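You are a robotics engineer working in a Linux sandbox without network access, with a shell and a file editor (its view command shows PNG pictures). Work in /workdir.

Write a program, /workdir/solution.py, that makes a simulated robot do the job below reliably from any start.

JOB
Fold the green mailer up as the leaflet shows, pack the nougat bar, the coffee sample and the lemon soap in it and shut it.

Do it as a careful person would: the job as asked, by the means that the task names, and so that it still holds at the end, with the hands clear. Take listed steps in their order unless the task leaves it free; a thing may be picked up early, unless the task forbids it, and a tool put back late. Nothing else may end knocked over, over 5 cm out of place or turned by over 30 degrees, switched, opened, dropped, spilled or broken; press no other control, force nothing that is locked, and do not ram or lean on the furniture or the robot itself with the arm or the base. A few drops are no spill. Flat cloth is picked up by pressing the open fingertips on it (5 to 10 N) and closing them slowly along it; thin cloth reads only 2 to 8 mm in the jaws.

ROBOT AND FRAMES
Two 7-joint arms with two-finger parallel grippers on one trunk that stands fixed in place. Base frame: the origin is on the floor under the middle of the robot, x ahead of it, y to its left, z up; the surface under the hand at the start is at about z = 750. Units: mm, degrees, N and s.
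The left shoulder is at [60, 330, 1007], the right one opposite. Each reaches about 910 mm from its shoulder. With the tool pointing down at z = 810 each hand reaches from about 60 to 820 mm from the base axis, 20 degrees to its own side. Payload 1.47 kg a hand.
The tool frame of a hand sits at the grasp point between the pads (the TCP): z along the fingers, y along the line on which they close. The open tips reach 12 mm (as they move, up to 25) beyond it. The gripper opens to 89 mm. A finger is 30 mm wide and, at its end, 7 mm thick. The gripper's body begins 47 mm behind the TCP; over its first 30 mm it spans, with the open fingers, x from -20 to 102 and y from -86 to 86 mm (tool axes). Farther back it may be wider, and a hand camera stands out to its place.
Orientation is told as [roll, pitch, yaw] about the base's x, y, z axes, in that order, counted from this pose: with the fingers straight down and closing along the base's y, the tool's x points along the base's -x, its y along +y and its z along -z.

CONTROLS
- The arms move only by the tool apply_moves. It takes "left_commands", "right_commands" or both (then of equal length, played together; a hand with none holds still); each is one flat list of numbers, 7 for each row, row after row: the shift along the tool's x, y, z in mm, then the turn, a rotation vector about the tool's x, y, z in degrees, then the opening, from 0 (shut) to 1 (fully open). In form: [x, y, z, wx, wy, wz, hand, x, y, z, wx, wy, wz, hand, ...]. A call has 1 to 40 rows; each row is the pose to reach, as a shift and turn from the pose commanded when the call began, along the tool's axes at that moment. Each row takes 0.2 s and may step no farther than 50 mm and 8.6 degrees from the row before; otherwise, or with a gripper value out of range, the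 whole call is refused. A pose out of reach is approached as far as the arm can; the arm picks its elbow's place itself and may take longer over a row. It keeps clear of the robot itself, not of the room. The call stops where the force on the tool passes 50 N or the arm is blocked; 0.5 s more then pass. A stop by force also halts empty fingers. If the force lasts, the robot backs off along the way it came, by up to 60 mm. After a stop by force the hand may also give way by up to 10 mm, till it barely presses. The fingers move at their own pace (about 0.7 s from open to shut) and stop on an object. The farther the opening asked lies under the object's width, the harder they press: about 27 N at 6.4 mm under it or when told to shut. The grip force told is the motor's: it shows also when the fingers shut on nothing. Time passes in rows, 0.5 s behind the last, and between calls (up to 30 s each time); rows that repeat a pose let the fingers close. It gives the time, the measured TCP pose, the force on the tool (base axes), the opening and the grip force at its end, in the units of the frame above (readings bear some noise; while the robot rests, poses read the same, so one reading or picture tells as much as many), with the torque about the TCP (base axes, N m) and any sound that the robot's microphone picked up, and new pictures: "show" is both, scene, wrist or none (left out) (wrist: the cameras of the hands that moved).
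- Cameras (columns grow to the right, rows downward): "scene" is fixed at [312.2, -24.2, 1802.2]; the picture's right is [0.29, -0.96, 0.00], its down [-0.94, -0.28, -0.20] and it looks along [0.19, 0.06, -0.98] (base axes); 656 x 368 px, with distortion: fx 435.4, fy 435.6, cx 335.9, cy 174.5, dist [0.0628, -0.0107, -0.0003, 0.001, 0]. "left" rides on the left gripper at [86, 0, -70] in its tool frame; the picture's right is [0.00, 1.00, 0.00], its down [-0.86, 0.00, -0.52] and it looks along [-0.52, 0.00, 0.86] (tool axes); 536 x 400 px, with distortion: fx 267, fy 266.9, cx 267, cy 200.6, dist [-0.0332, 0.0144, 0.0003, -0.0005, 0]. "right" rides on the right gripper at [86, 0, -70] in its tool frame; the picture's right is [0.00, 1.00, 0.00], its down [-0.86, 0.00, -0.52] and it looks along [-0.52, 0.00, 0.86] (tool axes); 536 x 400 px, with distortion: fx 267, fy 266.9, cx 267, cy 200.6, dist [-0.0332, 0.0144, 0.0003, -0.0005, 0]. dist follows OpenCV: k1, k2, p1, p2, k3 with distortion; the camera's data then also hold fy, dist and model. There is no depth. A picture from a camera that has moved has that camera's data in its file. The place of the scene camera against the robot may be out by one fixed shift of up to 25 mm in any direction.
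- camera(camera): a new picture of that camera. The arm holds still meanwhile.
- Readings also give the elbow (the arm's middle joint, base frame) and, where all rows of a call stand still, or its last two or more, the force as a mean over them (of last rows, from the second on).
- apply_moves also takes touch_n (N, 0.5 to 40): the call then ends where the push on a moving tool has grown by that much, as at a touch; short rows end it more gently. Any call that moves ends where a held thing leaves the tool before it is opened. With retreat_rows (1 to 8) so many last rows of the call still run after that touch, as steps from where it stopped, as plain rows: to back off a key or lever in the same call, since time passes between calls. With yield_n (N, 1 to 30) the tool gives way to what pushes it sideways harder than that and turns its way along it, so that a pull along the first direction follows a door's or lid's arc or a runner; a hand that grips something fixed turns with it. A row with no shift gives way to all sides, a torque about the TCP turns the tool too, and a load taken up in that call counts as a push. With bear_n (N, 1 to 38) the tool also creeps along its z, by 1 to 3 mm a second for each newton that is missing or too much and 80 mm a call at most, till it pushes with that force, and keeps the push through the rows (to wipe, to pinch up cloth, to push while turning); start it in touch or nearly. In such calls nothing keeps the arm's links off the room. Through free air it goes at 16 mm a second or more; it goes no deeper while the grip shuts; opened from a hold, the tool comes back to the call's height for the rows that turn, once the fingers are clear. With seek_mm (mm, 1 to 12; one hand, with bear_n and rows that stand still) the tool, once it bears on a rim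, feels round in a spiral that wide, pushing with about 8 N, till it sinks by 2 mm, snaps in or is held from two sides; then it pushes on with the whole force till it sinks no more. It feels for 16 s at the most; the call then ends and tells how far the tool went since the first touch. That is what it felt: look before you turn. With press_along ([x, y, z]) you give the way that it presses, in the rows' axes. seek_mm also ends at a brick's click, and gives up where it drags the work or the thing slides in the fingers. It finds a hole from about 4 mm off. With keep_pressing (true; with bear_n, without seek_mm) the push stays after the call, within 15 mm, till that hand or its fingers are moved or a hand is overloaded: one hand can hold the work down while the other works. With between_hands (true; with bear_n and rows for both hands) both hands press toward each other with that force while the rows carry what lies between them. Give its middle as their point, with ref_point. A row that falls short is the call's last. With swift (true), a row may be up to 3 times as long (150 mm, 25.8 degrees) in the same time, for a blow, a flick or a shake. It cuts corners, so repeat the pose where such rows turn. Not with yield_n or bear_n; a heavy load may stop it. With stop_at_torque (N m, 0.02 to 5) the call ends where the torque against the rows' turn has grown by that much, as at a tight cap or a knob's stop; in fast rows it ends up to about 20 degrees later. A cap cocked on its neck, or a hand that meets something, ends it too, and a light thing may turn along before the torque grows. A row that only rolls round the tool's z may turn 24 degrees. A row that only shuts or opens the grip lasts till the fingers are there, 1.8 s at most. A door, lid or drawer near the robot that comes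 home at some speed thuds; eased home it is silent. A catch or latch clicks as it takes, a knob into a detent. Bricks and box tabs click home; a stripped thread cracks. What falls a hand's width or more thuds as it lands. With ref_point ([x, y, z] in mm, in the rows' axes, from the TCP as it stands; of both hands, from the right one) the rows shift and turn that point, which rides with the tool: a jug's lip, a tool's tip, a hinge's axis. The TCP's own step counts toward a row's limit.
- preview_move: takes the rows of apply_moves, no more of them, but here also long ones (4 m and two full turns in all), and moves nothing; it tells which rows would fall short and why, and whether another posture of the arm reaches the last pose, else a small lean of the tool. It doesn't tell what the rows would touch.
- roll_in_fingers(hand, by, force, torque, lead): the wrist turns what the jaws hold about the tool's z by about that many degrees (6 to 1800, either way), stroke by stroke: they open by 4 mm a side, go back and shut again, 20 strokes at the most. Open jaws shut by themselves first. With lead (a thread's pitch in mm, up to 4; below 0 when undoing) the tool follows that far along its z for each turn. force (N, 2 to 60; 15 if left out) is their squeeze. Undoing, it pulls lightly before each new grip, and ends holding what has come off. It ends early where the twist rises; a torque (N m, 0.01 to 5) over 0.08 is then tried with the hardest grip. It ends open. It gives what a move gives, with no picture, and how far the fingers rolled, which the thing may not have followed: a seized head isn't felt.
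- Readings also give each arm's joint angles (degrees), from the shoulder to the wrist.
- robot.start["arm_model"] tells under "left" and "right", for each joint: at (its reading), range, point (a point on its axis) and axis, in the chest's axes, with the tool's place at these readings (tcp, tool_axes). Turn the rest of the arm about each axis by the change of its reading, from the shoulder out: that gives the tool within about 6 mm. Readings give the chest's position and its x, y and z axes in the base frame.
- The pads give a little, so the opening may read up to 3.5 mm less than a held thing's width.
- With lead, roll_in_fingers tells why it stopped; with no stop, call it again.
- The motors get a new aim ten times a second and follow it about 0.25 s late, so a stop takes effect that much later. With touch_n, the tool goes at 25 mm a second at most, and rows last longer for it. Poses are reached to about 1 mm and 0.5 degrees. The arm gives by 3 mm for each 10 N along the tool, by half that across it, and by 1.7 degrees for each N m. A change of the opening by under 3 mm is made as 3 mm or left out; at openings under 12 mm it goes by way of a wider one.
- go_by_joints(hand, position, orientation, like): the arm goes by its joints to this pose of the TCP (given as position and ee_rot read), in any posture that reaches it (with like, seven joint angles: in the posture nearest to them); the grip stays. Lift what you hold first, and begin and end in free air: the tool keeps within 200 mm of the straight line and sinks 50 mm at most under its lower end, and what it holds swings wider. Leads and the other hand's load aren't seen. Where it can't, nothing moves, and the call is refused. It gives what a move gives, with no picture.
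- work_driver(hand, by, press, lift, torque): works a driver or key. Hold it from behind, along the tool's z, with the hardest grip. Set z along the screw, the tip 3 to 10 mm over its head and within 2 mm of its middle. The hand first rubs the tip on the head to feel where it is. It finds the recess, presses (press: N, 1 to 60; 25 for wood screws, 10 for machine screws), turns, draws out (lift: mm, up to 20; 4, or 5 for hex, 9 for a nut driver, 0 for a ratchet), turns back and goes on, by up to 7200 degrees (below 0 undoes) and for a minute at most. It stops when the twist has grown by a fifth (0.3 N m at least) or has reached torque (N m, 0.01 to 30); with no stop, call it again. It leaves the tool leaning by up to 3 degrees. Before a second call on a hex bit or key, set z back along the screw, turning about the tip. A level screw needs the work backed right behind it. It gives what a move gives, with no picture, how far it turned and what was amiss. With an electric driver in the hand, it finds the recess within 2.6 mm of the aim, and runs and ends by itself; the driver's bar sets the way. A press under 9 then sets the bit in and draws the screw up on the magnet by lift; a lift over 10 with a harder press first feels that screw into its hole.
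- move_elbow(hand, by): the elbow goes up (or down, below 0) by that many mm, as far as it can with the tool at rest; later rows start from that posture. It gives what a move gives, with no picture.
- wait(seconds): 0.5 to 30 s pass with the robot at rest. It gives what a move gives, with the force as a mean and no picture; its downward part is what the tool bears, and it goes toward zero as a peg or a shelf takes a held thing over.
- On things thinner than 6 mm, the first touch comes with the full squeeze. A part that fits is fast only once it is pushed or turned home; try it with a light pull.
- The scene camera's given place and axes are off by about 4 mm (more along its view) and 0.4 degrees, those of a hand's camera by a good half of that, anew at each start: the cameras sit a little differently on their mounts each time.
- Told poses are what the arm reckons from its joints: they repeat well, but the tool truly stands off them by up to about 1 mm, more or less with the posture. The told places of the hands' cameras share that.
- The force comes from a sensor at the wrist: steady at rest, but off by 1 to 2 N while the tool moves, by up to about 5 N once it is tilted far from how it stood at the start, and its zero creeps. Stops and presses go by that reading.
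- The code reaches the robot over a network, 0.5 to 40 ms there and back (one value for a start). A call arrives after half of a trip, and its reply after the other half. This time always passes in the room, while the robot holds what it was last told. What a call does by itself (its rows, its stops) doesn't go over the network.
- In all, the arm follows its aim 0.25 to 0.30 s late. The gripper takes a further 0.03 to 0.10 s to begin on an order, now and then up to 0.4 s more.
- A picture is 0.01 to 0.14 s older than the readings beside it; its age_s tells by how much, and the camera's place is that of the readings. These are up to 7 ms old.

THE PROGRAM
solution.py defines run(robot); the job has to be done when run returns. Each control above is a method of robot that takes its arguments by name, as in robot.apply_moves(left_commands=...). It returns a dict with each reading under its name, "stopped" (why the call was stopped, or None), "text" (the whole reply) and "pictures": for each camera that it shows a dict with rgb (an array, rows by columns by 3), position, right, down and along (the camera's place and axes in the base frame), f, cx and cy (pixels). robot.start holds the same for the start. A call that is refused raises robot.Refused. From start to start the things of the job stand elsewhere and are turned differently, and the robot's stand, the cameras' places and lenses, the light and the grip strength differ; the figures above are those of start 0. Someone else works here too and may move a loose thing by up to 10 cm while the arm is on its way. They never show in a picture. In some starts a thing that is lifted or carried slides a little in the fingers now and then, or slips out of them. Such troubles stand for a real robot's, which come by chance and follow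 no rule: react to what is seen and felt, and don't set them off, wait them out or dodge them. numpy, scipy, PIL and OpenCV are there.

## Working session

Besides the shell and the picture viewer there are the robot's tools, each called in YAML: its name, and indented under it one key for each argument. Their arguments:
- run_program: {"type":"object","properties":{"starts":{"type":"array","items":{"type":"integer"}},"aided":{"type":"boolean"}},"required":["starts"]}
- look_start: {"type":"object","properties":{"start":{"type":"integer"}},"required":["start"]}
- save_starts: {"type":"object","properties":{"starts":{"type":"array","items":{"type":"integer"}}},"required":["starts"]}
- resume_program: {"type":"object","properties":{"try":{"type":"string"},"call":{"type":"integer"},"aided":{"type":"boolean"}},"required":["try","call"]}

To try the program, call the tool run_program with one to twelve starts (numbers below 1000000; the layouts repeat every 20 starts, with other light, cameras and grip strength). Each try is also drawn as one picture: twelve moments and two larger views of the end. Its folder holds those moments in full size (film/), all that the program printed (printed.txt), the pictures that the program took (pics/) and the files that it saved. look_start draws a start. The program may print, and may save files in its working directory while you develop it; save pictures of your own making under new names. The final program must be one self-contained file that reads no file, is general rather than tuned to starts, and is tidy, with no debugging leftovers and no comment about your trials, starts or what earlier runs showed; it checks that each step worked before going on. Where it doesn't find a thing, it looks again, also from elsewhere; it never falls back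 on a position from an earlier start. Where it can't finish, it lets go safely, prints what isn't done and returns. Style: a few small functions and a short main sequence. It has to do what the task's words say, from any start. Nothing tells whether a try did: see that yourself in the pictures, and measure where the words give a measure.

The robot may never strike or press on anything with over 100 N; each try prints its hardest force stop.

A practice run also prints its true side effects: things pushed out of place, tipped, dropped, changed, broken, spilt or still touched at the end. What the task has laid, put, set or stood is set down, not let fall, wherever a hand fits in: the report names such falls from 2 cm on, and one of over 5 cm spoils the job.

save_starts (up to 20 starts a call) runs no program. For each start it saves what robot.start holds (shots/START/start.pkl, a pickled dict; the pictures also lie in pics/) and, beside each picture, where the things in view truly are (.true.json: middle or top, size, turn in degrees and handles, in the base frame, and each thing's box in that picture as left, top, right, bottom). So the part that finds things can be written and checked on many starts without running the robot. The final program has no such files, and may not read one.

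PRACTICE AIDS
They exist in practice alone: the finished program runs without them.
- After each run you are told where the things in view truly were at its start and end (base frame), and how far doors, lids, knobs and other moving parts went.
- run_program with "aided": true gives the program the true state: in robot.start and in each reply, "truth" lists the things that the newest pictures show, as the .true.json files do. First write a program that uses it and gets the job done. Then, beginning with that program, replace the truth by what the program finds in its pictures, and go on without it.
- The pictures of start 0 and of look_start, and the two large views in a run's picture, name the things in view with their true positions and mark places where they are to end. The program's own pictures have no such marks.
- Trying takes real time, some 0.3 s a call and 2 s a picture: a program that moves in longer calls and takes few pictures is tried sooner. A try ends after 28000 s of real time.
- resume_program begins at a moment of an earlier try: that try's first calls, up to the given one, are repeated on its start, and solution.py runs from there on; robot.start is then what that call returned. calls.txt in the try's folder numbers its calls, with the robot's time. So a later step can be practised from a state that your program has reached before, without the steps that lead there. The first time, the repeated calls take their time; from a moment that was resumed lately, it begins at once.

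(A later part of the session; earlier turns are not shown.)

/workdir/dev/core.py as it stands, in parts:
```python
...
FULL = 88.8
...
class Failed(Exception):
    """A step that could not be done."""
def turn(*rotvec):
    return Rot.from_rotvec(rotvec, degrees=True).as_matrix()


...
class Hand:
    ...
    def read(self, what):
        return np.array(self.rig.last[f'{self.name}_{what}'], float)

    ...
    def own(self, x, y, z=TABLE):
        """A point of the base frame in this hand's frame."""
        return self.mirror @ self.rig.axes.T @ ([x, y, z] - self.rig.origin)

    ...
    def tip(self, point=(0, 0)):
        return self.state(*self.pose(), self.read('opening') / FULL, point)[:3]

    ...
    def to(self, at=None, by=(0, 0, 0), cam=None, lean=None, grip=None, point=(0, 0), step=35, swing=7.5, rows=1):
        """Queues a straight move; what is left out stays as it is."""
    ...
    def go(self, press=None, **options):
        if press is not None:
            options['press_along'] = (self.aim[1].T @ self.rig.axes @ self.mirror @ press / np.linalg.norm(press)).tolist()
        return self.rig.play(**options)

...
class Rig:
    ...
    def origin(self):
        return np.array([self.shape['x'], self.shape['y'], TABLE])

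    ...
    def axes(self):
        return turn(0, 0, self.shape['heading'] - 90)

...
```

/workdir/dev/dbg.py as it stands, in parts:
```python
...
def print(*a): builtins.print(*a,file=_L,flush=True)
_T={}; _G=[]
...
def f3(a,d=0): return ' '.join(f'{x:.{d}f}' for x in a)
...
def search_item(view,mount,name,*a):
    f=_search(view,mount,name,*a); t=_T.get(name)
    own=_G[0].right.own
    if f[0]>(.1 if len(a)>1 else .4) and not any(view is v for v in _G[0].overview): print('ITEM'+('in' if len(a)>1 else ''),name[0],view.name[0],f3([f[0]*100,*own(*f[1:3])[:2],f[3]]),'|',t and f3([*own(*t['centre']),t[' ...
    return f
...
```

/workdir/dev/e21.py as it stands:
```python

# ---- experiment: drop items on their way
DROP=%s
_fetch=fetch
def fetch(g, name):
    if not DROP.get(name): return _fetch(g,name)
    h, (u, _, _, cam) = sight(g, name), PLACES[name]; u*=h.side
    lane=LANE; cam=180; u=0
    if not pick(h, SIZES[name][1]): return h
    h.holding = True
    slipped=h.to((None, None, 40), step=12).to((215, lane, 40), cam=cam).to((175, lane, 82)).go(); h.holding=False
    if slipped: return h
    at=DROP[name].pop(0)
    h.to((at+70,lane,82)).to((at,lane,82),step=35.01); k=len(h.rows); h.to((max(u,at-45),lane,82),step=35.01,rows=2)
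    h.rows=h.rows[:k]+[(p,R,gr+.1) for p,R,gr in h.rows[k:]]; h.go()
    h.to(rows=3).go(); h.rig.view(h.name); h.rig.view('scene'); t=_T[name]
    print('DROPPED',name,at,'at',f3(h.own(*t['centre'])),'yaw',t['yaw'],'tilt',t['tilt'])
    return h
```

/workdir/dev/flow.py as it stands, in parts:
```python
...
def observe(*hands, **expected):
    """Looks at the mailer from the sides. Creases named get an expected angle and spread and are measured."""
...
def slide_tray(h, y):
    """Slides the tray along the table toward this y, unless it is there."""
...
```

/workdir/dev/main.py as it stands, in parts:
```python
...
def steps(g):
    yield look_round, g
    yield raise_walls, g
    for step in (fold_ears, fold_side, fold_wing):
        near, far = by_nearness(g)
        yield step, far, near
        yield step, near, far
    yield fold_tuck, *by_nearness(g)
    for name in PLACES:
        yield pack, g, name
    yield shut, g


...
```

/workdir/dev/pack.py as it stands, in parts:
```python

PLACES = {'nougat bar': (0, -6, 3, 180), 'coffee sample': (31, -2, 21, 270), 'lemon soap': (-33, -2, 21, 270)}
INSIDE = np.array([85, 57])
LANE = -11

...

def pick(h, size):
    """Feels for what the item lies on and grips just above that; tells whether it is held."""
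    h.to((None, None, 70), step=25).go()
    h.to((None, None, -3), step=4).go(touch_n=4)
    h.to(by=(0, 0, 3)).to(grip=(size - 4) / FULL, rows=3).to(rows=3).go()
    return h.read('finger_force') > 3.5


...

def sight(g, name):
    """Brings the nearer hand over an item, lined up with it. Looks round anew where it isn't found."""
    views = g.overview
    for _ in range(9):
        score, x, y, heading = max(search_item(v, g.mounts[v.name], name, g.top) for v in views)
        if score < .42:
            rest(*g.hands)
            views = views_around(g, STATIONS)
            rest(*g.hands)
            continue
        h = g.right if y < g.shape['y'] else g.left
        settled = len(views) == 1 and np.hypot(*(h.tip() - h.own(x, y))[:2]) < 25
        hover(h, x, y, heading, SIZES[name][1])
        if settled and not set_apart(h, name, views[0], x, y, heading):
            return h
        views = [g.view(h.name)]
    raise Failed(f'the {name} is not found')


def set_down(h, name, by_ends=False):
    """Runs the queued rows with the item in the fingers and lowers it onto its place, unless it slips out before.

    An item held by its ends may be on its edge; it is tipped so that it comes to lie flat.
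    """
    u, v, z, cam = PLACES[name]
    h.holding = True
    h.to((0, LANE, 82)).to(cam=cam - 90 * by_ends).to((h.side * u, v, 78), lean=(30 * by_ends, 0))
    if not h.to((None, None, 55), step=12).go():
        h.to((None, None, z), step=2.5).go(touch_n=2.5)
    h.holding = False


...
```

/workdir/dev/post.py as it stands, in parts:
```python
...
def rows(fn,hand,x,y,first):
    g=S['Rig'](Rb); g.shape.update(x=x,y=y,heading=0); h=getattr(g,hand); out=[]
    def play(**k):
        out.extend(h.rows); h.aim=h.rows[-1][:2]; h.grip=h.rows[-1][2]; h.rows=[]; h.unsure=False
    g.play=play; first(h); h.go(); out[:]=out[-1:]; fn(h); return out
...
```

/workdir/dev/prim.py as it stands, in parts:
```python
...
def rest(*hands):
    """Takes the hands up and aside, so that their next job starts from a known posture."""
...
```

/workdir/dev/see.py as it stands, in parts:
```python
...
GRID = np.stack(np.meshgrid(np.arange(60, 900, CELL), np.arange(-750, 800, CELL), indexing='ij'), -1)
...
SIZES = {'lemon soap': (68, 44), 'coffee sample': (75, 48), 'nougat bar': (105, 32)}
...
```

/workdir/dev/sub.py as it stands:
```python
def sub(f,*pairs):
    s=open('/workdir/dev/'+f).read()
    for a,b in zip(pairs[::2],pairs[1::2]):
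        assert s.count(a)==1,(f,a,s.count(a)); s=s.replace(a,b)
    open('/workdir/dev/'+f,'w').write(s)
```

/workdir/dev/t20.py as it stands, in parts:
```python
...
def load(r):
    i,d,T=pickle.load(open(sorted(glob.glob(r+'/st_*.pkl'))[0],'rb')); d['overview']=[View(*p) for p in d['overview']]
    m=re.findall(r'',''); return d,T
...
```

```bash
cd /workdir; dev/D 092_start108 "{'coffee sample':[66],'lemon soap':[55]}"; cat dev/M; cat dev/dbg.py; cat dev/see.py | sed -n 1,400p | tail -130
```

```text
#!/bin/bash
# dev build: dev/M [run prefix for checkpoints] [last stage] [tries]; final build: dev/F
cd /workdir; dev/F; (printf "\nFROM='$1'; LAST=${2:-99}; TRIES=${3:-0}\n"; cat dev/dbg.py) >> solution.py; python3 -m py_compile solution.py

# ---- dev only
import builtins,sys,pickle,glob
np.set_printoptions(suppress=True,linewidth=200)
_L=open('log.txt','w')
def print(*a): builtins.print(*a,file=_L,flush=True)
_T={}; _G=[]
def truth(r):
    for t in r.get('truth',[]): _T[t['name']]=t
    return {t['name'] for t in r.get('truth',[])}
def f3(a,d=0): return ' '.join(f'{x:.{d}f}' for x in a)
def short(k): return ''.join(w[0] for w in k.split())
_A={}
def log(g,tag,hands):
    r=g.last; o=f'{tag:16s}{r["clock"]:.0f}s'; seen=truth(r)
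    for h in hands: o+=f' |{h.name[0]} {f3(h.tip(),1)} F {f3(h.force(),1)}'+(f' op{h.read("opening"):.1f}/{h.read("finger_force"):.0f}' if h.read('finger_force')>3 else '')
    o+=' |'
    for k,t in sorted(_T.items()):
        if 'now' in t and k in seen and abs(t['now']-_A.get(k,0))>1.2: o+=f' {short(k[13:])}={t["now"]:.0f}'; _A[k]=t['now']
    m=_T.get('green mailer')
    if m:
        c=g.axes.T@(np.array(m['centre'])-g.origin); y=(m['yaw']+90-g.shape['heading']+180)%360-180
        if np.hypot(*c[:2])>2.5 or abs(y)>1.4 or m['tilt']>.9 or c[2]>2.5: o+=f' BOX {f3(c)} y{y:.0f} t{m["tilt"]:.0f}'
    if r.get('stopped'): o+=' touch' if 'as was asked' in r['stopped'] else ' !!STOP:'+r['stopped'][11:110]
    print(o,' '.join(('!!' if 'reach' in l else '')+l.replace('out of reach, approached as far as the arm can: ','') for l in r['text'].split('\n') if 'reach' in l or 'sound' in l or 'heard' in l)[:200])
class Spy:
    def __init__(s,r): s.r=r; s.start=r.start; s.Refused=r.Refused
    def __getattr__(s,n): return getattr(s.r,n)
    def camera(s,camera):
        r=s.r.camera(camera=camera); truth(r); return r
    def preview_move(s,**k):
        r=s.r.preview_move(**k); print('preview',r['text'][:200].replace('\n',' ')); return r
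    def apply_moves(s,**k):
        g=_G[0]; g.last=s.r.apply_moves(**k); f=sys._getframe(2)
        while f.f_code.co_name=='go': f=f.f_back
        log(g,f.f_code.co_name,[h for h in g.hands if h.name+'_commands' in k]); return g.last
TN={'front':'front wall','back':'back wall','tuck':'tuck flap'}
for _s in('left','right'): TN.update({_s+' outer':_s+' outer wall',_s+' inner':_s+' inner wall',_s+' top':_s+' wall top',_s+' wing':_s+' lid wing'})
_fit=fit
def fit(views,shape,spreads,mounts,*a):
    s,count=_fit(views,shape,spreads,mounts,*a); card,bare=overlap(views,s,s)
    m=_T.get('green mailer'); o=f'SEE {"".join(v.name[0] for v in views)} n{count} r{bare/max(card,1):.3f} at {s["x"]:.0f} {s["y"]:.0f} {s["heading"]:.1f}'
    if m: o+=f' err {s["x"]-m["centre"][0]:.1f} {s["y"]-m["centre"][1]:.1f} {(s["heading"]-m["yaw"]+90)%360-180:.1f}'
    for k in spreads:
        if k in PANELS:
            t=_T.get('green mailer '+TN.get(k,k)); o+=f' {short(k)}={s[k]:.0f}'+(f'({t["now"]:.0f})' if t else '')
    print(o); _SH.append((_G[0].last['clock'],dict(s))); pickle.dump(_SH,open('shapes.pkl','wb'))
    return s,count
_SH=[]
_search=search_item
def search_item(view,mount,name,*a):
    f=_search(view,mount,name,*a); t=_T.get(name)
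    own=_G[0].right.own
    if f[0]>(.1 if len(a)>1 else .4) and not any(view is v for v in _G[0].overview): print('ITEM'+('in' if len(a)>1 else ''),name[0],view.name[0],f3([f[0]*100,*own(*f[1:3])[:2],f[3]]),'|',t and f3([*own(*t['centre']),t['yaw'],t['tilt']]))
    return f
def run(robot):
    g=Rig(Spy(robot)); _G[:]=[g]; truth(g.last); first=0
    if g.last['clock']>1:
        F=min(sorted(glob.glob(f'/workdir/runs/{FROM}*/st_*.pkl'))[::-1],key=lambda f:abs(float(f.split('_')[-1][:-4])-g.last['clock'])); print(F)
        first,d,T=pickle.load(open(F,'rb')); _T.update(T); truth(g.last)
        d['overview']=[View(*p) for p in d['overview']]; g.__dict__.update(d)
    try:
        for i,step in enumerate(steps(g)):
            if i<first or i>LAST: continue
            print('==',i,step[0].__name__,g.last['clock'],*[getattr(x,'name',x) for x in step[1:2+(step[1] is g)] if x is not g])
            if i==1: print('edge',g.edge,'goal',g.spot)
            if i and hasattr(g.overview[0],'camera'):
                pickle.dump((i,dict(shape=g.shape,mounts=g.mounts,edge=g.edge,top=g.top,room=g.room,spot=g.spot,overview=[(v.name,v.camera) for v in g.overview]),_T),open(f'st_{g.last["clock"]:.1f}.pkl','wb'))
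            attempt(g,*step,**({'tries':TRIES} if TRIES else {}))
        print('DONE',g.last['clock'])
    except (Failed,robot.Refused) as e: print('FAILED',e)
    for i in range(len(RIMS)):
        cv2.fillConvexPoly(covered, cv2.convexHull(np.int32(pixels[PANEL_OF == i, :, 0].reshape(-1, 2) * 8)), 1, shift=3)
    return covered


def overlap(views, shape, mounts):
    """How many pixels of card the model covers, and how many of table or board."""
    rims = mailer(shape)[:, :, :1]
    covers = [silhouette(v, v.project(rims, mounts[v.name])) > 0 for v in views]
    return [sum(np.count_nonzero(c & v.masks[kind]) for v, c in zip(views, covers)) for kind in ('card', 'bare')]


def scan(views, shape, spreads, mounts):
    """Tries each loose entry of the shape in turn over its range and keeps what covers the card best."""
    best = dict(shape)
    for span in (2.4, 1.2, .6):
        for name, spread in spreads.items():
            def merit(value):
                card, bare = overlap(views, {**best, name: value}, mounts)
                return card - bare - 25 * ((value - shape.get(name, 0)) / spread) ** 2
            best[name] = max(best.get(name, 0) + spread * np.linspace(-span, span, 7), key=merit)
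    return best


def match_edges(view, mount, rims, reach):
    """Pairs the model's silhouette with edges of the card nearby: rim point, face, normal and the pixel found."""
    pixels = view.project(rims, mount)
    covered = silhouette(view, pixels)
    middles = [pixels[PANEL_OF == i, :, 0].mean((0, 1)) for i in range(len(RIMS))]
    normal = (pixels[:, 0, 1] - pixels[:, 0, 0])[:, ::-1] * [1, -1]
    normal *= np.sign(((pixels[:, :, 0].mean(1) - np.array(middles)[PANEL_OF]) * normal).sum(1, keepdims=True))
    normal /= np.linalg.norm(normal, axis=1, keepdims=True) + 1e-12
    face = (pixels[:, :, 0] * normal[:, None]).sum(2).argmax(1)
    steps = np.arange(-reach - 3, reach + 3.1, .5)
    lines = pixels[np.arange(len(face)), face, 0][:, None] + steps[:, None] * normal[:, None]
    clear = sample(covered, lines)[:, (steps >= 1.5) & (steps <= 5)].max(1) < .5
    colours, card, ground = (sample(image, lines) for image in (view.rgb, view.masks['card'], view.masks['ground']))
    contrast = np.linalg.norm(colours[:, 7:-5] - colours[:, 5:-7], axis=2)
    fits = (card[:, :-12] > .5) & (ground[:, 12:] > .5) & clear[:, None]
    best = (contrast * fits / (1 + (steps[6:-6] / reach) ** 2)).argmax(1)
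    weights = (contrast * (abs(np.arange(contrast.shape[1]) - best[:, None]) <= 2)) ** 2 + 1e-9
    found = (lines[:, 6:-6] * weights[..., None]).sum(1) / weights.sum(1)[:, None]
    good = np.flatnonzero(fits.any(1))
    return good, face[good], normal[good], found[good]


def fit(views, shape, spreads, mounts, reaches=(14, 9, 6, 4, 3)):
    """Refines the entries of shape and mounts that spreads names, each expected within its spread.

    Returns the new values and the count of matched edge points.
    """
    prior = {**shape, **mounts}
    sizes = np.cumsum([np.size(s) for s in spreads.values()])

    def values(x):
        return {**prior, **{k: prior.get(k, 0) + (s * part if np.ndim(s) else s * part[0])
                            for (k, s), part in zip(spreads.items(), np.split(x, sizes))}}

    def misfits(x):
        now = values(x)
        rims = mailer(now)[:, :, 0]
        return np.concatenate([((v.project(rims[i, face], now[v.name]) - found) * normal).sum(1) + now[v.name][6]
                               for v, (i, face, normal, found) in zip(views, pairs)])

    x = np.zeros(sizes[-1])
    for reach in reaches:
        pairs = [match_edges(v, values(x)[v.name], mailer(values(x)), reach) for v in views]
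        e = misfits(x)
        J = np.array([misfits(x + 1e-3 * d) - e for d in np.eye(len(x))]).T * 1e3
        step = np.zeros(len(x))
        for scale in np.geomspace(reach, max(.8, reach / 4), 5):
            weight = .25 / (1 + ((e + J @ step) / scale) ** 2) ** 2
            H = J.T @ (weight[:, None] * J) + np.eye(len(x))
            step = -np.linalg.solve(H, J.T @ (weight * e) + x)
        x += step
    return values(x), int((abs(e + J @ step) < 1.5).sum())


CELL = 3
GRID = np.stack(np.meshgrid(np.arange(60, 900, CELL), np.arange(-750, 800, CELL), indexing='ij'), -1)


def plan(view, mount, kind, height=0):
    """A mask of the picture, laid out on the grid of the table."""
    return sample(view.masks[kind], view.project(np.dstack([GRID, np.full(GRID.shape[:2], TABLE + height)]), mount))


def best_match(seen, outlines, headings, zone=True, aloof=1):
    """Score, x, y and heading at which outlines in u and v stand out best from a map's surroundings."""
    found = []
    for heading in headings:
        corners = [np.array(o) @ turn(0, 0, heading - 90)[1::-1, :2].T / CELL for o in outlines]
        middle = int(max(abs(c).max() for c in corners)) + 5
        stencil = np.zeros((2 * middle + 1,) * 2, np.float32)
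        for c in corners:
            cv2.fillPoly(stencil, [np.int32(8 * (c + middle))], 1, shift=3)
        ring = cv2.dilate(stencil, np.ones((7, 7))) - stencil
        score = cv2.filter2D(seen, -1, stencil / stencil.sum() - aloof * ring / ring.sum(), borderType=cv2.BORDER_REPLICATE) * zone
        found.append((score.max(), *GRID.reshape(-1, 2)[score.argmax()], heading))
    return [float(x) for x in max(found)]


def search_blank(views, mounts):
    """The pose that suits the flat blank best, and how well."""
    seen = sum(plan(v, mounts[v.name], 'card') - plan(v, mounts[v.name], 'ground') for v in views).clip(-1, 1)
    score, *pose = best_match(seen / 2, [panel[3] for panel in PANELS.values()], range(-180, 180, 4))
    return dict(zip(POSE, pose)), score


SIZES = {'lemon soap': (68, 44), 'coffee sample': (75, 48), 'nougat bar': (105, 32)}


def search_item(view, mount, name, zone, height=21):
    """Score, x, y and the heading of its length, for an item whose middle is at about this height."""
    seen = cv2.morphologyEx(plan(view, mount, name, height), cv2.MORPH_CLOSE, np.ones((5, 5)))
    zone = zone & (view.project(np.dstack([GRID, np.full(zone.shape, TABLE + height)]), mount)[..., 1] < 215)
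    v, u = np.array(SIZES[name]) / 2 + 1
    return best_match(seen, [[(-u, -v), (u, -v), (u, v), (-u, v)]], range(0, 180, 3), zone, 1.6)


def surroundings(views, mounts, y):
    """The x of the table's near edge, the places of the grid on its top, and how far each is from the nearest board."""
    def votes(*kinds): return sum(plan(v, mounts[v.name], kind) for v in views for kind in kinds)
    def rise(profile): return np.convolve(profile.clip(0, 3), np.r_[np.ones(12), -np.ones(12)], 'same')
    top, warm, xs, ys = votes('table', 'card'), votes('warm'), GRID[:, 0, 0], GRID[0, :, 1]
    edge = xs[rise(np.median((top - warm)[:, abs(ys - y) < 200], axis=1)).argmax()]
    ends = rise(np.percentile((top - warm)[abs(xs - edge - 70) < 60], 90, axis=0))
    on_top = np.outer(abs(xs - edge - 270) < 260, (ys > ys[ends.argmax()] + 15) & (ys < ys[ends.argmin()] - 15))
    boards = cv2.morphologyEx(np.uint8((warm > .6 * top + .2) & (GRID[..., 0] > edge + 15)), cv2.MORPH_OPEN, np.ones((5, 5)))
    return float(edge), on_top, CELL * cv2.distanceTransform(1 - boards, cv2.DIST_L2, 5)
```

resume_program:
  try: "092_start108"
  call: 313
  aided: true

```text
start 108: the program ran to its end; ended at 1043 s after 111 calls; force stops 0; side effects: nougat bar was let fall 4 cm into its place; picture: runs/093_start108/film.png
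truly, at the start (base frame, mm): green mailer middle [415.0, 31.0, 751.0], turned -76.0 degrees; nougat bar middle [558.0, 364.0, 767.0], turned 176.0 degrees; green mailer inside top [419.0, 32.0, 753.0], turned -76.0 degrees; coffee sample middle [626.0, -290.0, 767.0], turned 152.0 degrees; lemon soap middle [589.0, -374.0, 767.0], turned 161.0 degrees; green mailer left outer wall middle [386.0, 150.0, 751.0], turned to -0.0 degrees (shut 90.0, open 0.0); green mailer left front ear middle [303.0, 123.0, 751.0], turned to -0.0 degrees (shut 90.0, open 0.0); green mailer left wall top middle [378.0, 181.0, 751.0], turned to 0.0 degrees (shut 90.0, open 0.0); green mailer front wall middle [330.0, 10.0, 751.0], turned to 0.0 degrees (shut 90.0, open 0.0); green mailer left back ear middle [471.0, 165.0, 751.0], turned to 0.0 degrees (shut 90.0, open 0.0); green mailer left inner wall middle [370.0, 212.0, 751.0], turned to 0.0 degrees (shut 90.0, open 0.0); green mailer back wall middle [501.0, 52.0, 751.0], turned to -0.0 degrees (shut 90.0, open 0.0); green mailer right inner wall middle [460.0, -150.0, 751.0], turned to 0.0 degrees (shut 90.0, open 0.0); green mailer right wall top middle [453.0, -119.0, 751.0], turned to 0.0 degrees (shut 90.0, open 0.0); green mailer right outer wall middle [445.0, -88.0, 751.0], turned to -0.0 degrees (shut 90.0, open 0.0); green mailer right front ear middle [359.0, -103.0, 751.0], turned to -0.0 degrees (shut 90.0, open 0.0)
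truly, at the end (base frame, mm): green mailer middle [405.0, 149.0, 751.0], turned -88.0 degrees; nougat bar middle [402.0, 150.0, 762.0], turned 92.0 degrees; green mailer inside top [409.0, 149.0, 753.0], turned -88.0 degrees; coffee sample middle [398.0, 78.0, 790.0], turned -39.0 degrees; lemon soap middle [589.0, -374.0, 767.0], turned 161.0 degrees; green mailer left lid wing middle [480.0, 231.0, 869.0], turned to 96.6 degrees (shut 90.0, open 0.0); green mailer tuck flap middle [521.0, 152.0, 925.0], turned to 62.7 degrees (shut 90.0, open 0.0); green mailer left wall top middle [402.0, 239.0, 810.0], turned to 83.2 degrees (shut 90.0, open 0.0); green mailer left outer wall middle [402.0, 242.0, 781.0], turned to 89.5 degrees (shut 90.0, open 0.0); green mailer left inner wall middle [402.0, 235.0, 782.0], turned to 96.0 degrees (shut 90.0, open 0.0); green mailer lid middle [499.0, 151.0, 856.0], turned to -35.8 degrees (shut 90.0, open 0.0); left sample board middle [559.0, 364.0, 754.0], turned 173.0 degrees; right sample board middle [608.0, -331.0, 754.0], turned 156.0 degrees; green mailer back wall middle [464.0, 151.0, 781.0], turned to 89.3 degrees (shut 90.0, open 0.0); green mailer right lid wing middle [485.0, 67.0, 869.0], turned to 85.8 degrees (shut 90.0, open 0.0); green mailer front wall middle [346.0, 147.0, 780.0], turned to 89.6 degrees (shut 90.0, open 0.0)
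truly, parts that move: green mailer left outer wall turns from 90 (shut) to 0 (open) degrees: -0 at the start, -0 to 89.7 on the way, 89.5 at the end; green mailer left front ear turns from 90 (shut) to 0 (open) degrees: -0 at the start, -0 to 89.5 on the way, 89.5 at the end; green mailer left wall top turns from 90 (shut) to 0 (open) degrees: 0 at the start, 0 to 86.5 on the way, 83.2 at the end; green mailer front wall turns from 90 (shut) to 0 (open) degrees: 0 at the start, 0 to 89.8 on the way, 89.6 at the end; green mailer left back ear turns from 90 (shut) to 0 (open) degrees: 0 at the start, 0 to 89.5 on the way, 89.5 at the end; green mailer left inner wall turns from 90 (shut) to 0 (open) degrees: 0 at the start, 0 to 96 on the way, 96 at the end; green mailer back wall turns from 90 (shut) to 0 (open) degrees: -0 at the start, -0 to 89.6 on the way, 89.3 at the end; green mailer right inner wall turns from 90 (shut) to 0 (open) degrees: 0 at the start, 0 to 92.1 on the way, 92.1 at the end
```

```bash
cd /workdir; dev/Q; ls runs/093_start108 runs/093_start108/pics | head -60
```

```text
== 10 pack 790.4 coffee sample
ITEM c r 85 289 227 156 | 288 226 17 152 0
ITEM l r 87 373 188 159 | 372 189 17 161 0
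DROPPED coffee sample 66 at 70 -7 40 yaw -87.0 tilt 90
The coffee sample is out of the fingers too soon.
ITEMin c r 50 82 14 9 | 70 -7 40 -87 90
ITEMin c r 43 76 5 144 | 70 -7 40 -87 90
The coffee sample is out of the fingers too soon.
ITEMin c r 46 83 9 9 | 71 -8 40 -40 90
ITEMin c r 41 77 3 144 | 71 -8 40 -40 90
The coffee sample is out of the fingers too soon.
ITEMin c r 45 83 9 171 | 71 -9 40 -40 90
ITEMin c r 41 77 3 144 | 71 -9 40 -40 90
The coffee sample is out of the fingers too soon.
ITEMin c r 46 83 9 9 | 70 -9 40 -39 90
ITEMin c r 40 77 3 144 | 70 -9 40 -39 90
The coffee sample is out of the fingers too soon.
pack: the coffee sample is not at its place in the tray
FAILED the coffee sample is not at its place in the tray
runs/093_start108:
calls.txt
film
film.png
log.txt
pics
printed.txt
shapes.pkl
solution.py
st_790.4.pkl

runs/093_start108/pics:
366_right.json
366_right.png
371_right.json
371_right.png
380_right.json
380_right.png
381_scene.json
381_scene.png
384_right.json
384_right.png
394_left.json
394_left.png
395_right.json
395_right.png
406_left.json
406_left.png
407_right.json
407_right.png
412_right.json
412_right.png
423_left.json
423_left.png
424_right.json
424_right.png
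434_left.json
434_left.png
435_right.json
435_right.png
440_right.json
440_right.png
451_left.json
451_left.png
452_right.json
452_right.png
457_right.json
457_right.png
468_left.json
468_left.png
469_right.json
469_right.png
```

View /workdir/runs/093_start108/pics/384_right.png

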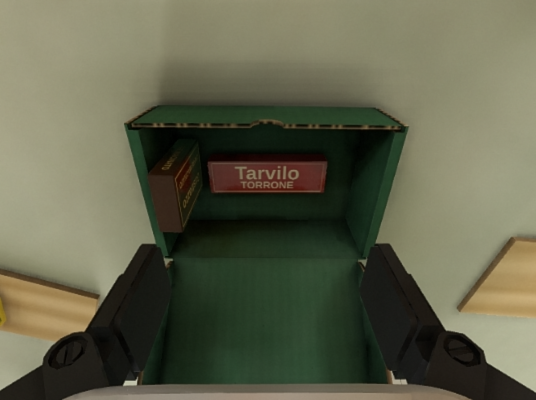

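View /workdir/runs/093_start108/pics/412_right.png

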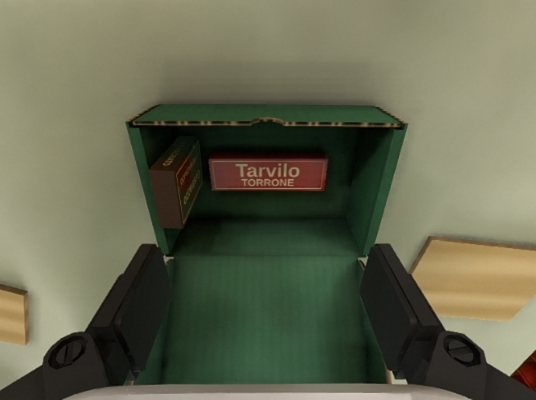

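```bash
cd /workdir; sed -n 1,60p runs/093_start108/log.txt | cut -c1-170
```

```text
/workdir/runs/092_start108/st_790.1.pkl
== 10 pack 790.4 coffee sample
look_in         797s |r -1.2 -20.2 150.7 F 0.5 1.5 -0.6 | bw=90 fw=90 lfe=90 liw=93 llw=97 lwt=86 l=-35 riw=92 rlw=97 rwt=87 tf=63 
rest            800s |l 272.1 38.9 289.8 F 0.0 0.0 -0.4 |r 268.3 39.4 290.4 F 0.8 1.8 -0.5 | low=90 rfe=90 row=90 
hover           812s |r 289.5 224.7 139.5 F 1.3 2.0 -0.5 | 
ITEM c r 85 289 227 156 | 288 226 17 152 0
hover           813s |r 289.0 227.3 140.1 F 0.9 1.7 -0.8 | 
ITEM l r 87 373 188 159 | 372 189 17 161 0
pick            815s |r 289.2 227.6 70.5 F 0.5 1.6 -0.2 | 
pick            819s |r 290.1 227.7 7.7 F 1.2 1.8 0.5 | touch 
pick            821s |r 289.8 227.1 10.5 F 0.6 1.6 -1.0 op47.9/10 | 
fetch           826s |r 174.8 -11.9 81.3 F 1.0 2.2 -0.8 op47.9/10 | 
fetch           828s |r 20.2 -11.3 83.1 F 0.8 2.2 -0.6 | 
fetch           829s |r 20.9 -11.5 82.5 F 0.9 2.2 -0.6 | 
DROPPED coffee sample 66 at 70 -7 40 yaw -87.0 tilt 90
pack            831s |r 21.0 -11.6 149.3 F 0.4 2.1 -0.9 | 
The coffee sample is out of the fingers too soon.
look_in         834s |r 0.3 -20.2 149.4 F 1.0 2.2 -0.4 | 
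ITEMin c r 50 82 14 9 | 70 -7 40 -87 90
ITEMin c r 43 76 5 144 | 70 -7 40 -87 90
rest            838s |l 272.0 39.6 289.9 F 0.2 0.1 -0.8 |r 267.8 38.9 289.2 F 0.9 2.5 -0.5 | 
retake          846s |r 66.7 14.9 140.2 F 0.7 1.7 -0.6 | 
pick            847s |r 65.6 14.8 75.7 F 1.5 -1.2 10.4 op69.6/5 | l=-39 rlw=92 BOX 3 8 1 y3 t0 
pick            848s |r 66.6 14.1 76.0 F 1.1 2.0 -0.7 | l=-36 rlw=90 BOX 3 8 1 y3 t0 touch 
pick            850s |r 66.9 15.4 77.4 F 0.9 1.9 -0.7 | BOX 2 18 1 y5 t0 
pack            852s |r 67.4 13.9 151.4 F 0.7 1.8 -0.8 | BOX 2 18 1 y5 t0 
The coffee sample is out of the fingers too soon.
observe         857s |l 175.1 10.0 209.8 F 0.1 -0.3 -0.4 |r 175.9 9.2 211.4 F 0.9 2.1 -0.5 | BOX 2 18 1 y5 t0 
SEE lr n398 r0.005 at 418 -5 4.8 err 0.1 -0.8 -0.2 f=93(90) b=90(89) l=-36(-35)
rest            860s |l 272.4 45.4 290.2 F 0.1 -0.2 -0.5 |r 267.0 -1.0 291.7 F 1.0 2.2 -0.5 | lbe=90 rbe=90 
hold_wall       870s |l 90.1 -4.8 35.6 F -0.1 -0.4 -0.4 op9.6/28 | liw=94 
hold_wall       874s |l 90.1 -4.0 35.4 F -0.2 -0.1 -0.5 op9.6/28 | 
leave_wall      878s |l 150.8 -10.4 129.6 F -0.1 -0.1 -0.2 | lwt=85 
rest            880s |l 229.8 81.0 290.4 F 0.3 0.2 -0.7 | 
observe         889s |l 175.7 9.8 210.5 F 0.3 0.1 -0.9 |r 173.7 9.9 210.3 F 1.3 1.6 -0.7 | 
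SEE lr n384 r0.006 at 402 95 0.3 err -0.0 -0.3 0.3 f=93(90) b=90(89) l=-36(-35)
rest            891s |l 230.0 39.7 290.2 F 0.2 -0.2 -0.2 |r 364.8 35.8 290.5 F 1.3 2.0 -0.8 | 
look_in         902s |r 0.4 -19.6 151.0 F 1.3 2.0 -0.9 | 
ITEMin c r 46 83 9 9 | 71 -8 40 -40 90
ITEMin c r 41 77 3 144 | 71 -8 40 -40 90
rest            906s |l 229.9 39.6 290.4 F 0.1 -0.4 -0.3 |r 365.2 35.8 290.7 F 0.9 1.9 -0.5 | 
retake          915s |r 65.8 10.4 140.0 F 1.0 1.6 -0.4 | 
pick            916s |r 65.8 10.3 75.6 F 3.7 -1.0 11.2 op70.0/5 | 
pick            917s |r 65.9 11.3 76.4 F 1.9 1.7 3.1 | rlw=89 touch 
pick            919s |r 66.5 10.4 77.3 F 1.2 1.7 -1.1 | 
pack            921s |r 66.7 10.3 150.9 F 1.4 1.5 -0.5 | 
The coffee sample is out of the fingers too soon.
observe         926s |l 175.4 9.9 210.2 F -0.1 -0.1 -0.6 |r 175.0 9.6 210.3 F 1.2 1.6 -0.8 | 
SEE lr n393 r0.006 at 404 94 1.3 err 0.2 -0.3 0.3 f=93(90) b=90(89) l=-37(-36)
rest            928s |l 229.9 41.0 290.0 F 0.0 -0.2 -0.5 |r 363.4 27.8 290.5 F 0.8 2.0 -1.0 | 
hold_wall       940s |l 89.4 -3.5 36.3 F -0.9 -0.1 2.0 op9.6/28 | liw=96 
hold_wall       942s |l 89.1 -4.3 36.1 F -1.0 0.8 2.8 op9.6/28 | 
leave_wall      945s |l 149.2 -10.3 128.8 F 0.0 -0.4 -0.4 | lwt=83 
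rest            947s |l 229.7 80.9 290.0 F 0.2 -0.1 -0.2 | 
observe         952s |l 174.2 10.3 210.2 F 0.3 -0.1 -0.3 |r 174.6 10.7 209.8 F 0.8 1.2 -0.5 | 
SEE lr n411 r0.006 at 401 149 0.3 err 0.1 -0.3 0.3 f=93(90) b=90(89) l=-37(-36)
rest            955s |l 229.9 40.3 290.1 F 0.3 -0.3 -0.3 |r 419.2 36.6 289.4 F 0.9 1.8 -1.1 | 
look_in         966s |r 0.4 -19.5 148.2 F 0.8 1.7 -0.7 | 
ITEMin c r 45 83 9 171 | 71 -9 40 -40 90
ITEMin c r 41 77 3 144 | 71 -9 40 -40 90
```

```bash
cd /workdir/dev; cp pack.py pack_v2.txt; python3 - <<'E'
s=open('pack.py').read()
head=s[:s.index('def set_down')]
head=head.replace("""PLACES = {'nougat bar': (0, -6, 3, 180), 'coffee sample': (31, -2, 21, 270), 'lemon soap': (-33, -2, 21, 270)}
INSIDE = np.array([85, 57])
""","""# u (toward the side that the soap comes from), v, z and cam
PLACES = {'nougat bar': (-2, -6, 3, 180), 'coffee sample': (-37, -2, 21, 270), 'lemon soap': (32, -6, 21, 180)}
INSIDE = np.array([85, 57])
""")
head=head.replace('''def pick(h, size):
    """Feels for what the item lies on and grips just above that; tells whether it is held."""
    h.to((None, None, 70), step=25).go()
    h.to((None, None, -3), step=4).go(touch_n=4)
''','''def pick(h, size, level=0):
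    """Feels for what the item lies on, down to this level, and grips just above that; tells whether it is held."""
    h.to((None, None, 70), step=25).go()
    h.to((None, None, level - 3), step=4).go(touch_n=4)
''')
head=head.replace('''def sight(g, name):''','''def spot_item(g, views, name):
    return max(search_item(v, g.mounts[v.name], name, g.top) for v in views)


def sight(g, name):''').replace("score, x, y, heading = max(search_item(v, g.mounts[v.name], name, g.top) for v in views)\n        if score < .42","score, x, y, heading = spot_item(g, views, name)\n        if score < .42")
tail='''def set_down(h, name):
    """Runs the queued rows with the item in the fingers and lowers it onto its place, unless it slips out before."""
    u, v, z, cam = PLACES[name]
    u *= h.side * h.rig.soap_side
    h.holding = True
    h.to((max(u, 0), LANE, 82)).to(cam=cam).to((u, v, 78))
    if not h.to((None, None, 55), step=12).go():
        h.to((None, None, z), step=2.5).go(touch_n=2.5)
    h.holding = False


def release(h):
    h.to(grip=min(1, h.grip + .11), rows=3).to((None, None, 90), step=15).to((None, None, 150)).go()


def clear_wall(h, other):
    """Lays flat what leans on the side wall: slides the tray away from it, then brushes inward over the wall's top."""
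    observe(h, other)
    slide_tray(other, h.rig.shape['y'] + 100 * h.side)
    h.to((125, LANE, 150), cam=270, grip=0).to((115, LANE, 65), step=20).go()
    h.to((45, LANE, 65), step=5).go(touch_n=12)
    h.to((None, None, 150)).go()


def fetch(g, name):
    """Takes the item low to the tray and lengthwise over its side wall, in front of the wing; gives the hand used."""
    h = sight(g, name)
    if pick(h, SIZES[name][1]):
        set_down(h.to((None, None, 40), step=12).to((215, LANE, 40), cam=180).to((175, LANE, 82)), name)
    lost, (u, _, z) = h.read('finger_force') < 3.5, h.tip()
    release(h)
    if lost:
        print(f'The {name} is out of the fingers too soon.')
    if lost and u < 200 and (u > 85 or z > 70):
        clear_wall(h, g.left if h is g.right else g.right)
    return h


def retake(h, name, u, v, askew):
    """Lifts an item that lies amiss in the tray and sets it down anew."""
    width, (_, _, z, cam) = SIZES[name][1], PLACES[name]
    cam = np.clip((cam + h.side * askew - 135) % 180 + 135, 160, 290)
    room = INSIDE - abs(turn(0, 0, cam)[:2, :2]) @ (25, width / 2 + 17)
    h.to((120, -20, 150), cam=cam).to((*np.clip((u, v), -room, room), 140), grip=(width + 20) / FULL).go()
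    if pick(h, width, z):
        set_down(h.to((None, None, 82), step=12), name)
    release(h)


def look_in(h, name):
    """Looks into the tray from above; tells how clearly the item shows there, its u and v, and how far it is askew."""
    g, (_, _, z, cam) = h.rig, PLACES[name]
    h.to((None, -25, 150), lean=(0, 0)).to((0, -20, 150), cam=270, grip=1).go()
    view, inside = g.view(h.name), (abs((GRID - g.origin[:2]) @ g.axes[:2, :2]) < INSIDE).all(2)
    score, x, y, heading = search_item(view, g.mounts[h.name], name, inside, z + 14)
    return score, *g.right.own(x, y)[:2], (heading - g.shape['heading'] - cam) % 180 - 90


def pack(g, name):
    """Goes on till the item is seen at its place, clear of where the wings and the tuck flap come down."""
    h, place = g.right, np.multiply(PLACES[name][:2], (g.soap_side, 1))
    for _ in range(6):
        score, u, v, askew = look_in(h, name)
        rest(*g.hands)
        if score > .42 and (abs((u, v) - place) < 10).all() and abs(askew) < 15:
            return
        if score > .2:
            h = g.right if u > 0 else g.left
            retake(h, name, abs(u), v, askew)
        else:
            h = fetch(g, name)
    raise Failed(f'the {name} is not at its place in the tray')
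'''
open('pack.py','w').write(head+tail)
from sub import sub
sub('main.py',"    for name in PLACES:\n","    g.soap_side = 1 if spot_item(g, g.overview, 'lemon soap')[2] < g.shape['y'] else -1\n    for name in PLACES:\n")
open('e21.py','w').write('''
# ---- experiment: drop items on their way; after each recovery take the item out again for the next drop
DROP=%s
_set_down=set_down; _pack=pack; _armed=[]
def set_down(h,name):
    if not (DROP.get(name) and sys._getframe(1).f_code.co_name=='fetch'): return _set_down(h,name)
    h.holding=True; slipped=h.go(); h.holding=False
    if slipped: return
    at=DROP[name].pop(0); lane=LANE; u=max(0,PLACES[name][0]*h.side*h.rig.soap_side)
    if at>=180:
        h.to((u,lane,82)).to(cam=at); k=len(h.rows); h.to(cam=at+14.9)
    else:
        h.to((at+70,lane,82)).to((at,lane,82),step=35.01); k=len(h.rows); h.to((max(u,at-45),lane,82),step=35.01,rows=2)
    h.rows=h.rows[:k]+[(p,R,gr+.1) for p,R,gr in h.rows[k:]]; h.go()
    h.to(rows=3).go(); h.rig.view(h.name); t=_T[name]
    print('DROPPED',name,at,'at',f3(h.own(*t['centre'])),'yaw',t['yaw'],'tilt',t['tilt'])
def pack(g,name):
    _pack(g,name)
    while DROP.get(name):
        u,v,z,cam=PLACES[name]; c=_T[name]['centre']; h=g.right if _T0[name]<0 else g.left; u,v,_=h.own(*c); w=SIZES[name][1]
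        h.to((120,-20,150),cam=cam).to((u,v,140),grip=(w+16)/FULL).go()
        pick(h,w,z); h.to((None,None,82),step=12).to((max(u,0),LANE,82)).to(cam=180).to((175,LANE,82)).go()
        _again(g,h,name); _pack(g,name)
_fetch=fetch; _T0={}
def fetch(g,name):
    h=_fetch(g,name); _T0[name]=-h.side; return h
def _again(g,h,name):
    global sight,pick
    s,p=sight,pick; sight=lambda *a:h; pick=lambda *a:True; to=h.to; n=[0]
    def skip(*a,**k):
        n[0]+=1
        if n[0]<3: return h
        del h.to; return to(*a,**k)
    h.to=skip
    try: _fetch(g,name)
    finally: sight,pick=s,p
''')
E
cd ..; sed -i "s/f.f_code.co_name=='go'/f.f_code.co_name=='go'/" dev/dbg.py; sed -i "s/co_name=='fetch'/co_name=='fetch'/" dev/e21.py; dev/D 092_start108 "{'coffee sample':[66,80,52,220],'lemon soap':[66,80,52]}"; python3 - <<'E'
import json,glob
for f in sorted(glob.glob('/workdir/shots/*/pics/*scene*.true.json'))[:20]:
    T={t['name']:t for t in (lambda d: d if isinstance(d,list) else d.get('things',d))(json.load(open(f)))}
    print(f.split('/')[3],[int(T[n]['centre'][1]) if n in T else None for n in ('nougat bar','coffee sample','lemon soap')],end='; ')
E
```

```text
0 [427, -264, -322]; 1 [311, -328, -236]; 10 [357, -406, -360]; 11 [489, -163, -248]; 12 [483, -210, -197]; 13 [599, -133, -188]; 14 [400, -349, -304]; 15 [295, -307, -388]; 16 [375, -289, -367]; 17 [457, -224, -231]; 18 [410, -224, -238]; 19 [352, -423, -332]; 2 [359, -311, -239]; 20 [427, -264, -322]; 21 [311, -328, -236]; 22 [359, -311, -239]; 23 [379, -242, -293]; 24 [424, -314, -238]; 25 [359, -318, -410]; 26 [359, -306, -397]; 
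```

resume_program:
  try: "092_start108"
  call: 313
  aided: true

```text
start 108: the program ran to its end; ended at 1011 s after 94 calls; force stops 0; side effects: nougat bar was let fall 4 cm into its place; coffee sample was let fall 3 cm into its place; picture: runs/094_start108/film.png
truly, at the start (base frame, mm): green mailer middle [415.0, 31.0, 751.0], turned -76.0 degrees; nougat bar middle [558.0, 364.0, 767.0], turned 176.0 degrees; green mailer inside top [419.0, 32.0, 753.0], turned -76.0 degrees; coffee sample middle [626.0, -290.0, 767.0], turned 152.0 degrees; lemon soap middle [589.0, -374.0, 767.0], turned 161.0 degrees; green mailer left outer wall middle [386.0, 150.0, 751.0], turned to -0.0 degrees (shut 90.0, open 0.0); green mailer left front ear middle [303.0, 123.0, 751.0], turned to -0.0 degrees (shut 90.0, open 0.0); green mailer left wall top middle [378.0, 181.0, 751.0], turned to 0.0 degrees (shut 90.0, open 0.0); green mailer front wall middle [330.0, 10.0, 751.0], turned to 0.0 degrees (shut 90.0, open 0.0); green mailer left back ear middle [471.0, 165.0, 751.0], turned to 0.0 degrees (shut 90.0, open 0.0); green mailer left inner wall middle [370.0, 212.0, 751.0], turned to 0.0 degrees (shut 90.0, open 0.0); green mailer back wall middle [501.0, 52.0, 751.0], turned to -0.0 degrees (shut 90.0, open 0.0); green mailer right inner wall middle [460.0, -150.0, 751.0], turned to 0.0 degrees (shut 90.0, open 0.0); green mailer right wall top middle [453.0, -119.0, 751.0], turned to 0.0 degrees (shut 90.0, open 0.0); green mailer right outer wall middle [445.0, -88.0, 751.0], turned to -0.0 degrees (shut 90.0, open 0.0); green mailer right front ear middle [359.0, -103.0, 751.0], turned to -0.0 degrees (shut 90.0, open 0.0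)
truly, at the end (base frame, mm): green mailer middle [401.0, 98.0, 751.0], turned -90.0 degrees; nougat bar middle [399.0, 99.0, 762.0], turned 91.0 degrees; green mailer inside top [405.0, 98.0, 753.0], turned -90.0 degrees; coffee sample middle [369.0, 53.0, 773.0], turned -90.0 degrees; lemon soap middle [590.0, -374.0, 767.0], turned 161.0 degrees; green mailer left lid wing middle [476.0, 178.0, 870.0], turned to 96.6 degrees (shut 90.0, open 0.0); green mailer tuck flap middle [513.0, 98.0, 926.0], turned to 62.8 degrees (shut 90.0, open 0.0); green mailer left wall top middle [401.0, 188.0, 810.0], turned to 84.8 degrees (shut 90.0, open 0.0); green mailer left outer wall middle [401.0, 191.0, 781.0], turned to 89.5 degrees (shut 90.0, open 0.0); green mailer left inner wall middle [401.0, 184.0, 782.0], turned to 94.5 degrees (shut 90.0, open 0.0); green mailer lid middle [493.0, 98.0, 857.0], turned to -34.2 degrees (shut 90.0, open 0.0); left sample board middle [559.0, 364.0, 754.0], turned 173.0 degrees; green mailer right lid wing middle [476.0, 19.0, 870.0], turned to 96.6 degrees (shut 90.0, open 0.0); right sample board middle [609.0, -331.0, 754.0], turned 156.0 degrees; green mailer back wall middle [460.0, 98.0, 781.0], turned to 89.6 degrees (shut 90.0, open 0.0); green mailer front wall middle [342.0, 98.0, 780.0], turned to 89.8 degrees (shut 90.0, open 0.0)
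truly, parts that move: green mailer left outer wall turns from 90 (shut) to 0 (open) degrees: -0 at the start, -0 to 89.6 on the way, 89.5 at the end; green mailer left front ear turns from 90 (shut) to 0 (open) degrees: -0 at the start, -0 to 89.5 on the way, 89.5 at the end; green mailer left wall top turns from 90 (shut) to 0 (open) degrees: 0 at the start, 0 to 86.4 on the way, 84.8 at the end; green mailer front wall turns from 90 (shut) to 0 (open) degrees: 0 at the start, 0 to 89.8 on the way, 89.8 at the end; green mailer left back ear turns from 90 (shut) to 0 (open) degrees: 0 at the start, 0 to 89.5 on the way, 89.5 at the end; green mailer left inner wall turns from 90 (shut) to 0 (open) degrees: 0 at the start, 0 to 94.5 on the way, 94.5 at the end; green mailer back wall turns from 90 (shut) to 0 (open) degrees: -0 at the start, -0 to 89.6 on the way, 89.6 at the end; green mailer right inner wall turns from 90 (shut) to 0 (open) degrees: 0 at the start, 0 to 92 on the way, 92 at the end
```

```bash
cd /workdir; dev/Q
```

```text
== 10 pack 790.4 coffee sample
ITEM c r 86 289 227 156 | 288 226 17 152 0
ITEM l r 87 373 188 159 | 372 189 17 161 0
DROPPED coffee sample 66 at 52 -24 49 yaw -89.0 tilt 34
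The coffee sample is out of the fingers too soon.
ITEMin c r 57 43 -29 90 | 44 -32 23 -89 30
ITEMin c r 52 40 -29 90 | 44 -32 23 -89 30
ITEMin c r 52 40 -29 90 | 44 -32 23 -90 30
ITEMin c r 50 43 -29 90 | 44 -32 23 -90 30
ITEMin c r 51 46 -29 90 | 44 -32 23 -90 30
pack: the coffee sample is not at its place in the tray
FAILED the coffee sample is not at its place in the tray
```

```bash
cd /workdir; sed -n 8,60p runs/094_start108/log.txt | cut -c1-150; cd runs/094_start108/pics; python3 -c "
import glob,cv2,numpy as np
f=sorted(glob.glob('*_right.png'));print(f)
cv2.imwrite('/workdir/v/a.png',np.hstack([cv2.imread(x) for x in (f[2],f[5])]))"
```

```text
ITEM l r 87 373 188 159 | 372 189 17 161 0
pick            819s |r 288.0 226.7 69.8 F 0.6 2.0 -0.2 | 
pick            823s |r 287.9 226.3 7.3 F 1.3 2.3 0.2 | touch 
pick            825s |r 287.8 226.2 10.5 F 0.7 1.9 -0.5 op47.9/11 | 
set_down        830s |r 175.4 -11.6 82.3 F 0.7 2.3 -0.8 op47.9/11 | 
set_down        832s |r 21.7 -12.2 82.7 F 0.5 1.8 -0.7 | 
set_down        833s |r 21.7 -12.2 82.9 F 0.7 2.0 -0.5 | 
DROPPED coffee sample 66 at 52 -24 49 yaw -89.0 tilt 34
release         835s |r 21.7 -12.2 149.2 F 0.8 2.0 -0.8 | 
The coffee sample is out of the fingers too soon.
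observe         840s |l 175.2 10.1 210.4 F 0.2 -0.1 -0.4 |r 175.5 9.2 208.1 F 1.0 2.1 -0.6 | 
SEE rl n371 r0.005 at 401 -1 -0.4 err -0.1 -0.2 -0.4 f=92(90) b=91(90) l=-36(-35)
rest            842s |l 271.7 37.0 290.8 F 0.1 0.2 -0.2 |r 269.6 40.0 288.3 F 1.0 2.2 -0.7 | lbe=90 rbe=90 
hold_wall       852s |l 89.2 -4.8 36.2 F 0.1 -0.5 -0.4 op9.6/28 | liw=94 
hold_wall       857s |l 89.4 -4.9 36.2 F -0.3 -0.0 -0.3 op9.6/28 | 
leave_wall      860s |l 149.1 -9.7 130.5 F 0.1 -0.2 -0.4 | lwt=85 
rest            862s |l 229.7 81.3 290.9 F -0.1 -0.2 -0.5 | 
observe         870s |l 174.6 9.5 210.0 F 0.1 0.0 -0.3 |r 175.0 10.6 208.6 F 1.0 1.8 -0.3 | 
SEE lr n380 r0.006 at 401 97 0.2 err 0.2 -0.6 0.2 f=93(90) b=91(90) l=-36(-34)
rest            873s |l 230.3 39.7 290.3 F 0.1 -0.2 -0.6 |r 367.2 37.9 289.7 F 0.8 1.6 -0.4 | 
clear_wall      884s |r 115.2 -11.3 63.7 F 1.2 1.7 -0.3 op0.0/23 | 
clear_wall      887s |r 45.7 -11.1 64.2 F 1.2 1.9 -0.5 op0.0/23 | 
clear_wall      888s |r 44.9 -11.4 149.3 F 1.4 2.3 -0.8 op0.0/22 | 
look_in         889s |r -0.2 -20.9 149.5 F 0.9 1.9 0.0 | 
ITEMin c r 57 43 -29 90 | 44 -32 23 -89 30
rest            893s |l 229.8 40.0 289.4 F 0.0 -0.2 -0.1 |r 367.0 37.8 289.7 F 1.1 1.7 -0.6 | 
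retake          902s |r 42.7 -15.8 140.6 F 1.0 1.7 -0.7 | 
pick            903s |r 42.6 -15.8 70.2 F 0.8 2.0 -0.6 | 
pick            905s |r 42.9 -15.7 50.8 F 1.4 1.5 0.0 | touch 
pick            907s |r 43.0 -16.0 54.0 F 1.0 1.8 -0.9 | 
release         909s |r 43.2 -16.6 150.4 F 1.2 1.8 -1.2 | 
look_in         912s |r -0.1 -20.4 149.4 F 1.0 1.6 -1.2 | 
ITEMin c r 52 40 -29 90 | 44 -32 23 -89 30
rest            916s |l 230.0 39.9 290.3 F 0.2 -0.2 -0.4 |r 368.2 36.8 287.6 F 1.4 1.7 -0.7 | 
retake          925s |r 39.8 -14.8 141.1 F 0.9 1.6 -1.2 | 
pick            926s |r 39.2 -14.9 70.4 F 0.9 1.5 -0.9 | 
pick            928s |r 39.4 -14.3 50.8 F 1.0 2.0 0.3 | touch 
pick            930s |r 39.4 -14.0 53.6 F 1.0 2.0 -1.0 | 
release         932s |r 39.7 -15.2 149.8 F 1.3 1.6 -0.8 | 
look_in         935s |r 0.0 -20.4 149.9 F 1.2 1.9 -0.9 | 
ITEMin c r 52 40 -29 90 | 44 -32 23 -90 30
rest            939s |l 229.8 39.8 289.7 F 0.1 0.0 -0.4 |r 368.6 36.9 289.0 F 1.3 1.9 -0.9 | 
retake          948s |r 39.9 -16.2 140.5 F 1.1 1.7 -1.3 | 
pick            949s |r 40.0 -16.0 71.0 F 1.1 1.8 -0.4 | 
pick            951s |r 40.3 -15.1 50.6 F 1.4 1.6 -0.1 | touch 
pick            953s |r 40.1 -15.3 53.4 F 1.0 1.4 -0.8 | 
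release         955s |r 40.3 -16.5 150.2 F 1.2 1.7 -0.9 | 
look_in         958s |r -0.2 -20.4 150.3 F 0.7 2.0 -0.8 | 
ITEMin c r 50 43 -29 90 | 44 -32 23 -90 30
rest            962s |l 229.3 39.1 290.1 F 0.3 -0.3 -0.4 |r 368.0 35.4 290.2 F 1.0 1.3 -0.7 | 
retake          971s |r 43.1 -15.5 140.7 F 1.0 1.8 -0.7 | 
pick            972s |r 43.9 -16.5 69.6 F 1.3 1.6 -0.7 | 
pick            974s |r 43.4 -15.5 50.7 F 1.1 1.7 0.0 | touch 
['367_right.png', '372_right.png', '381_right.png', '384_right.png', '396_right.png', '405_right.png', '415_right.png', '426_right.png', '436_right.png', '447_right.png']
```

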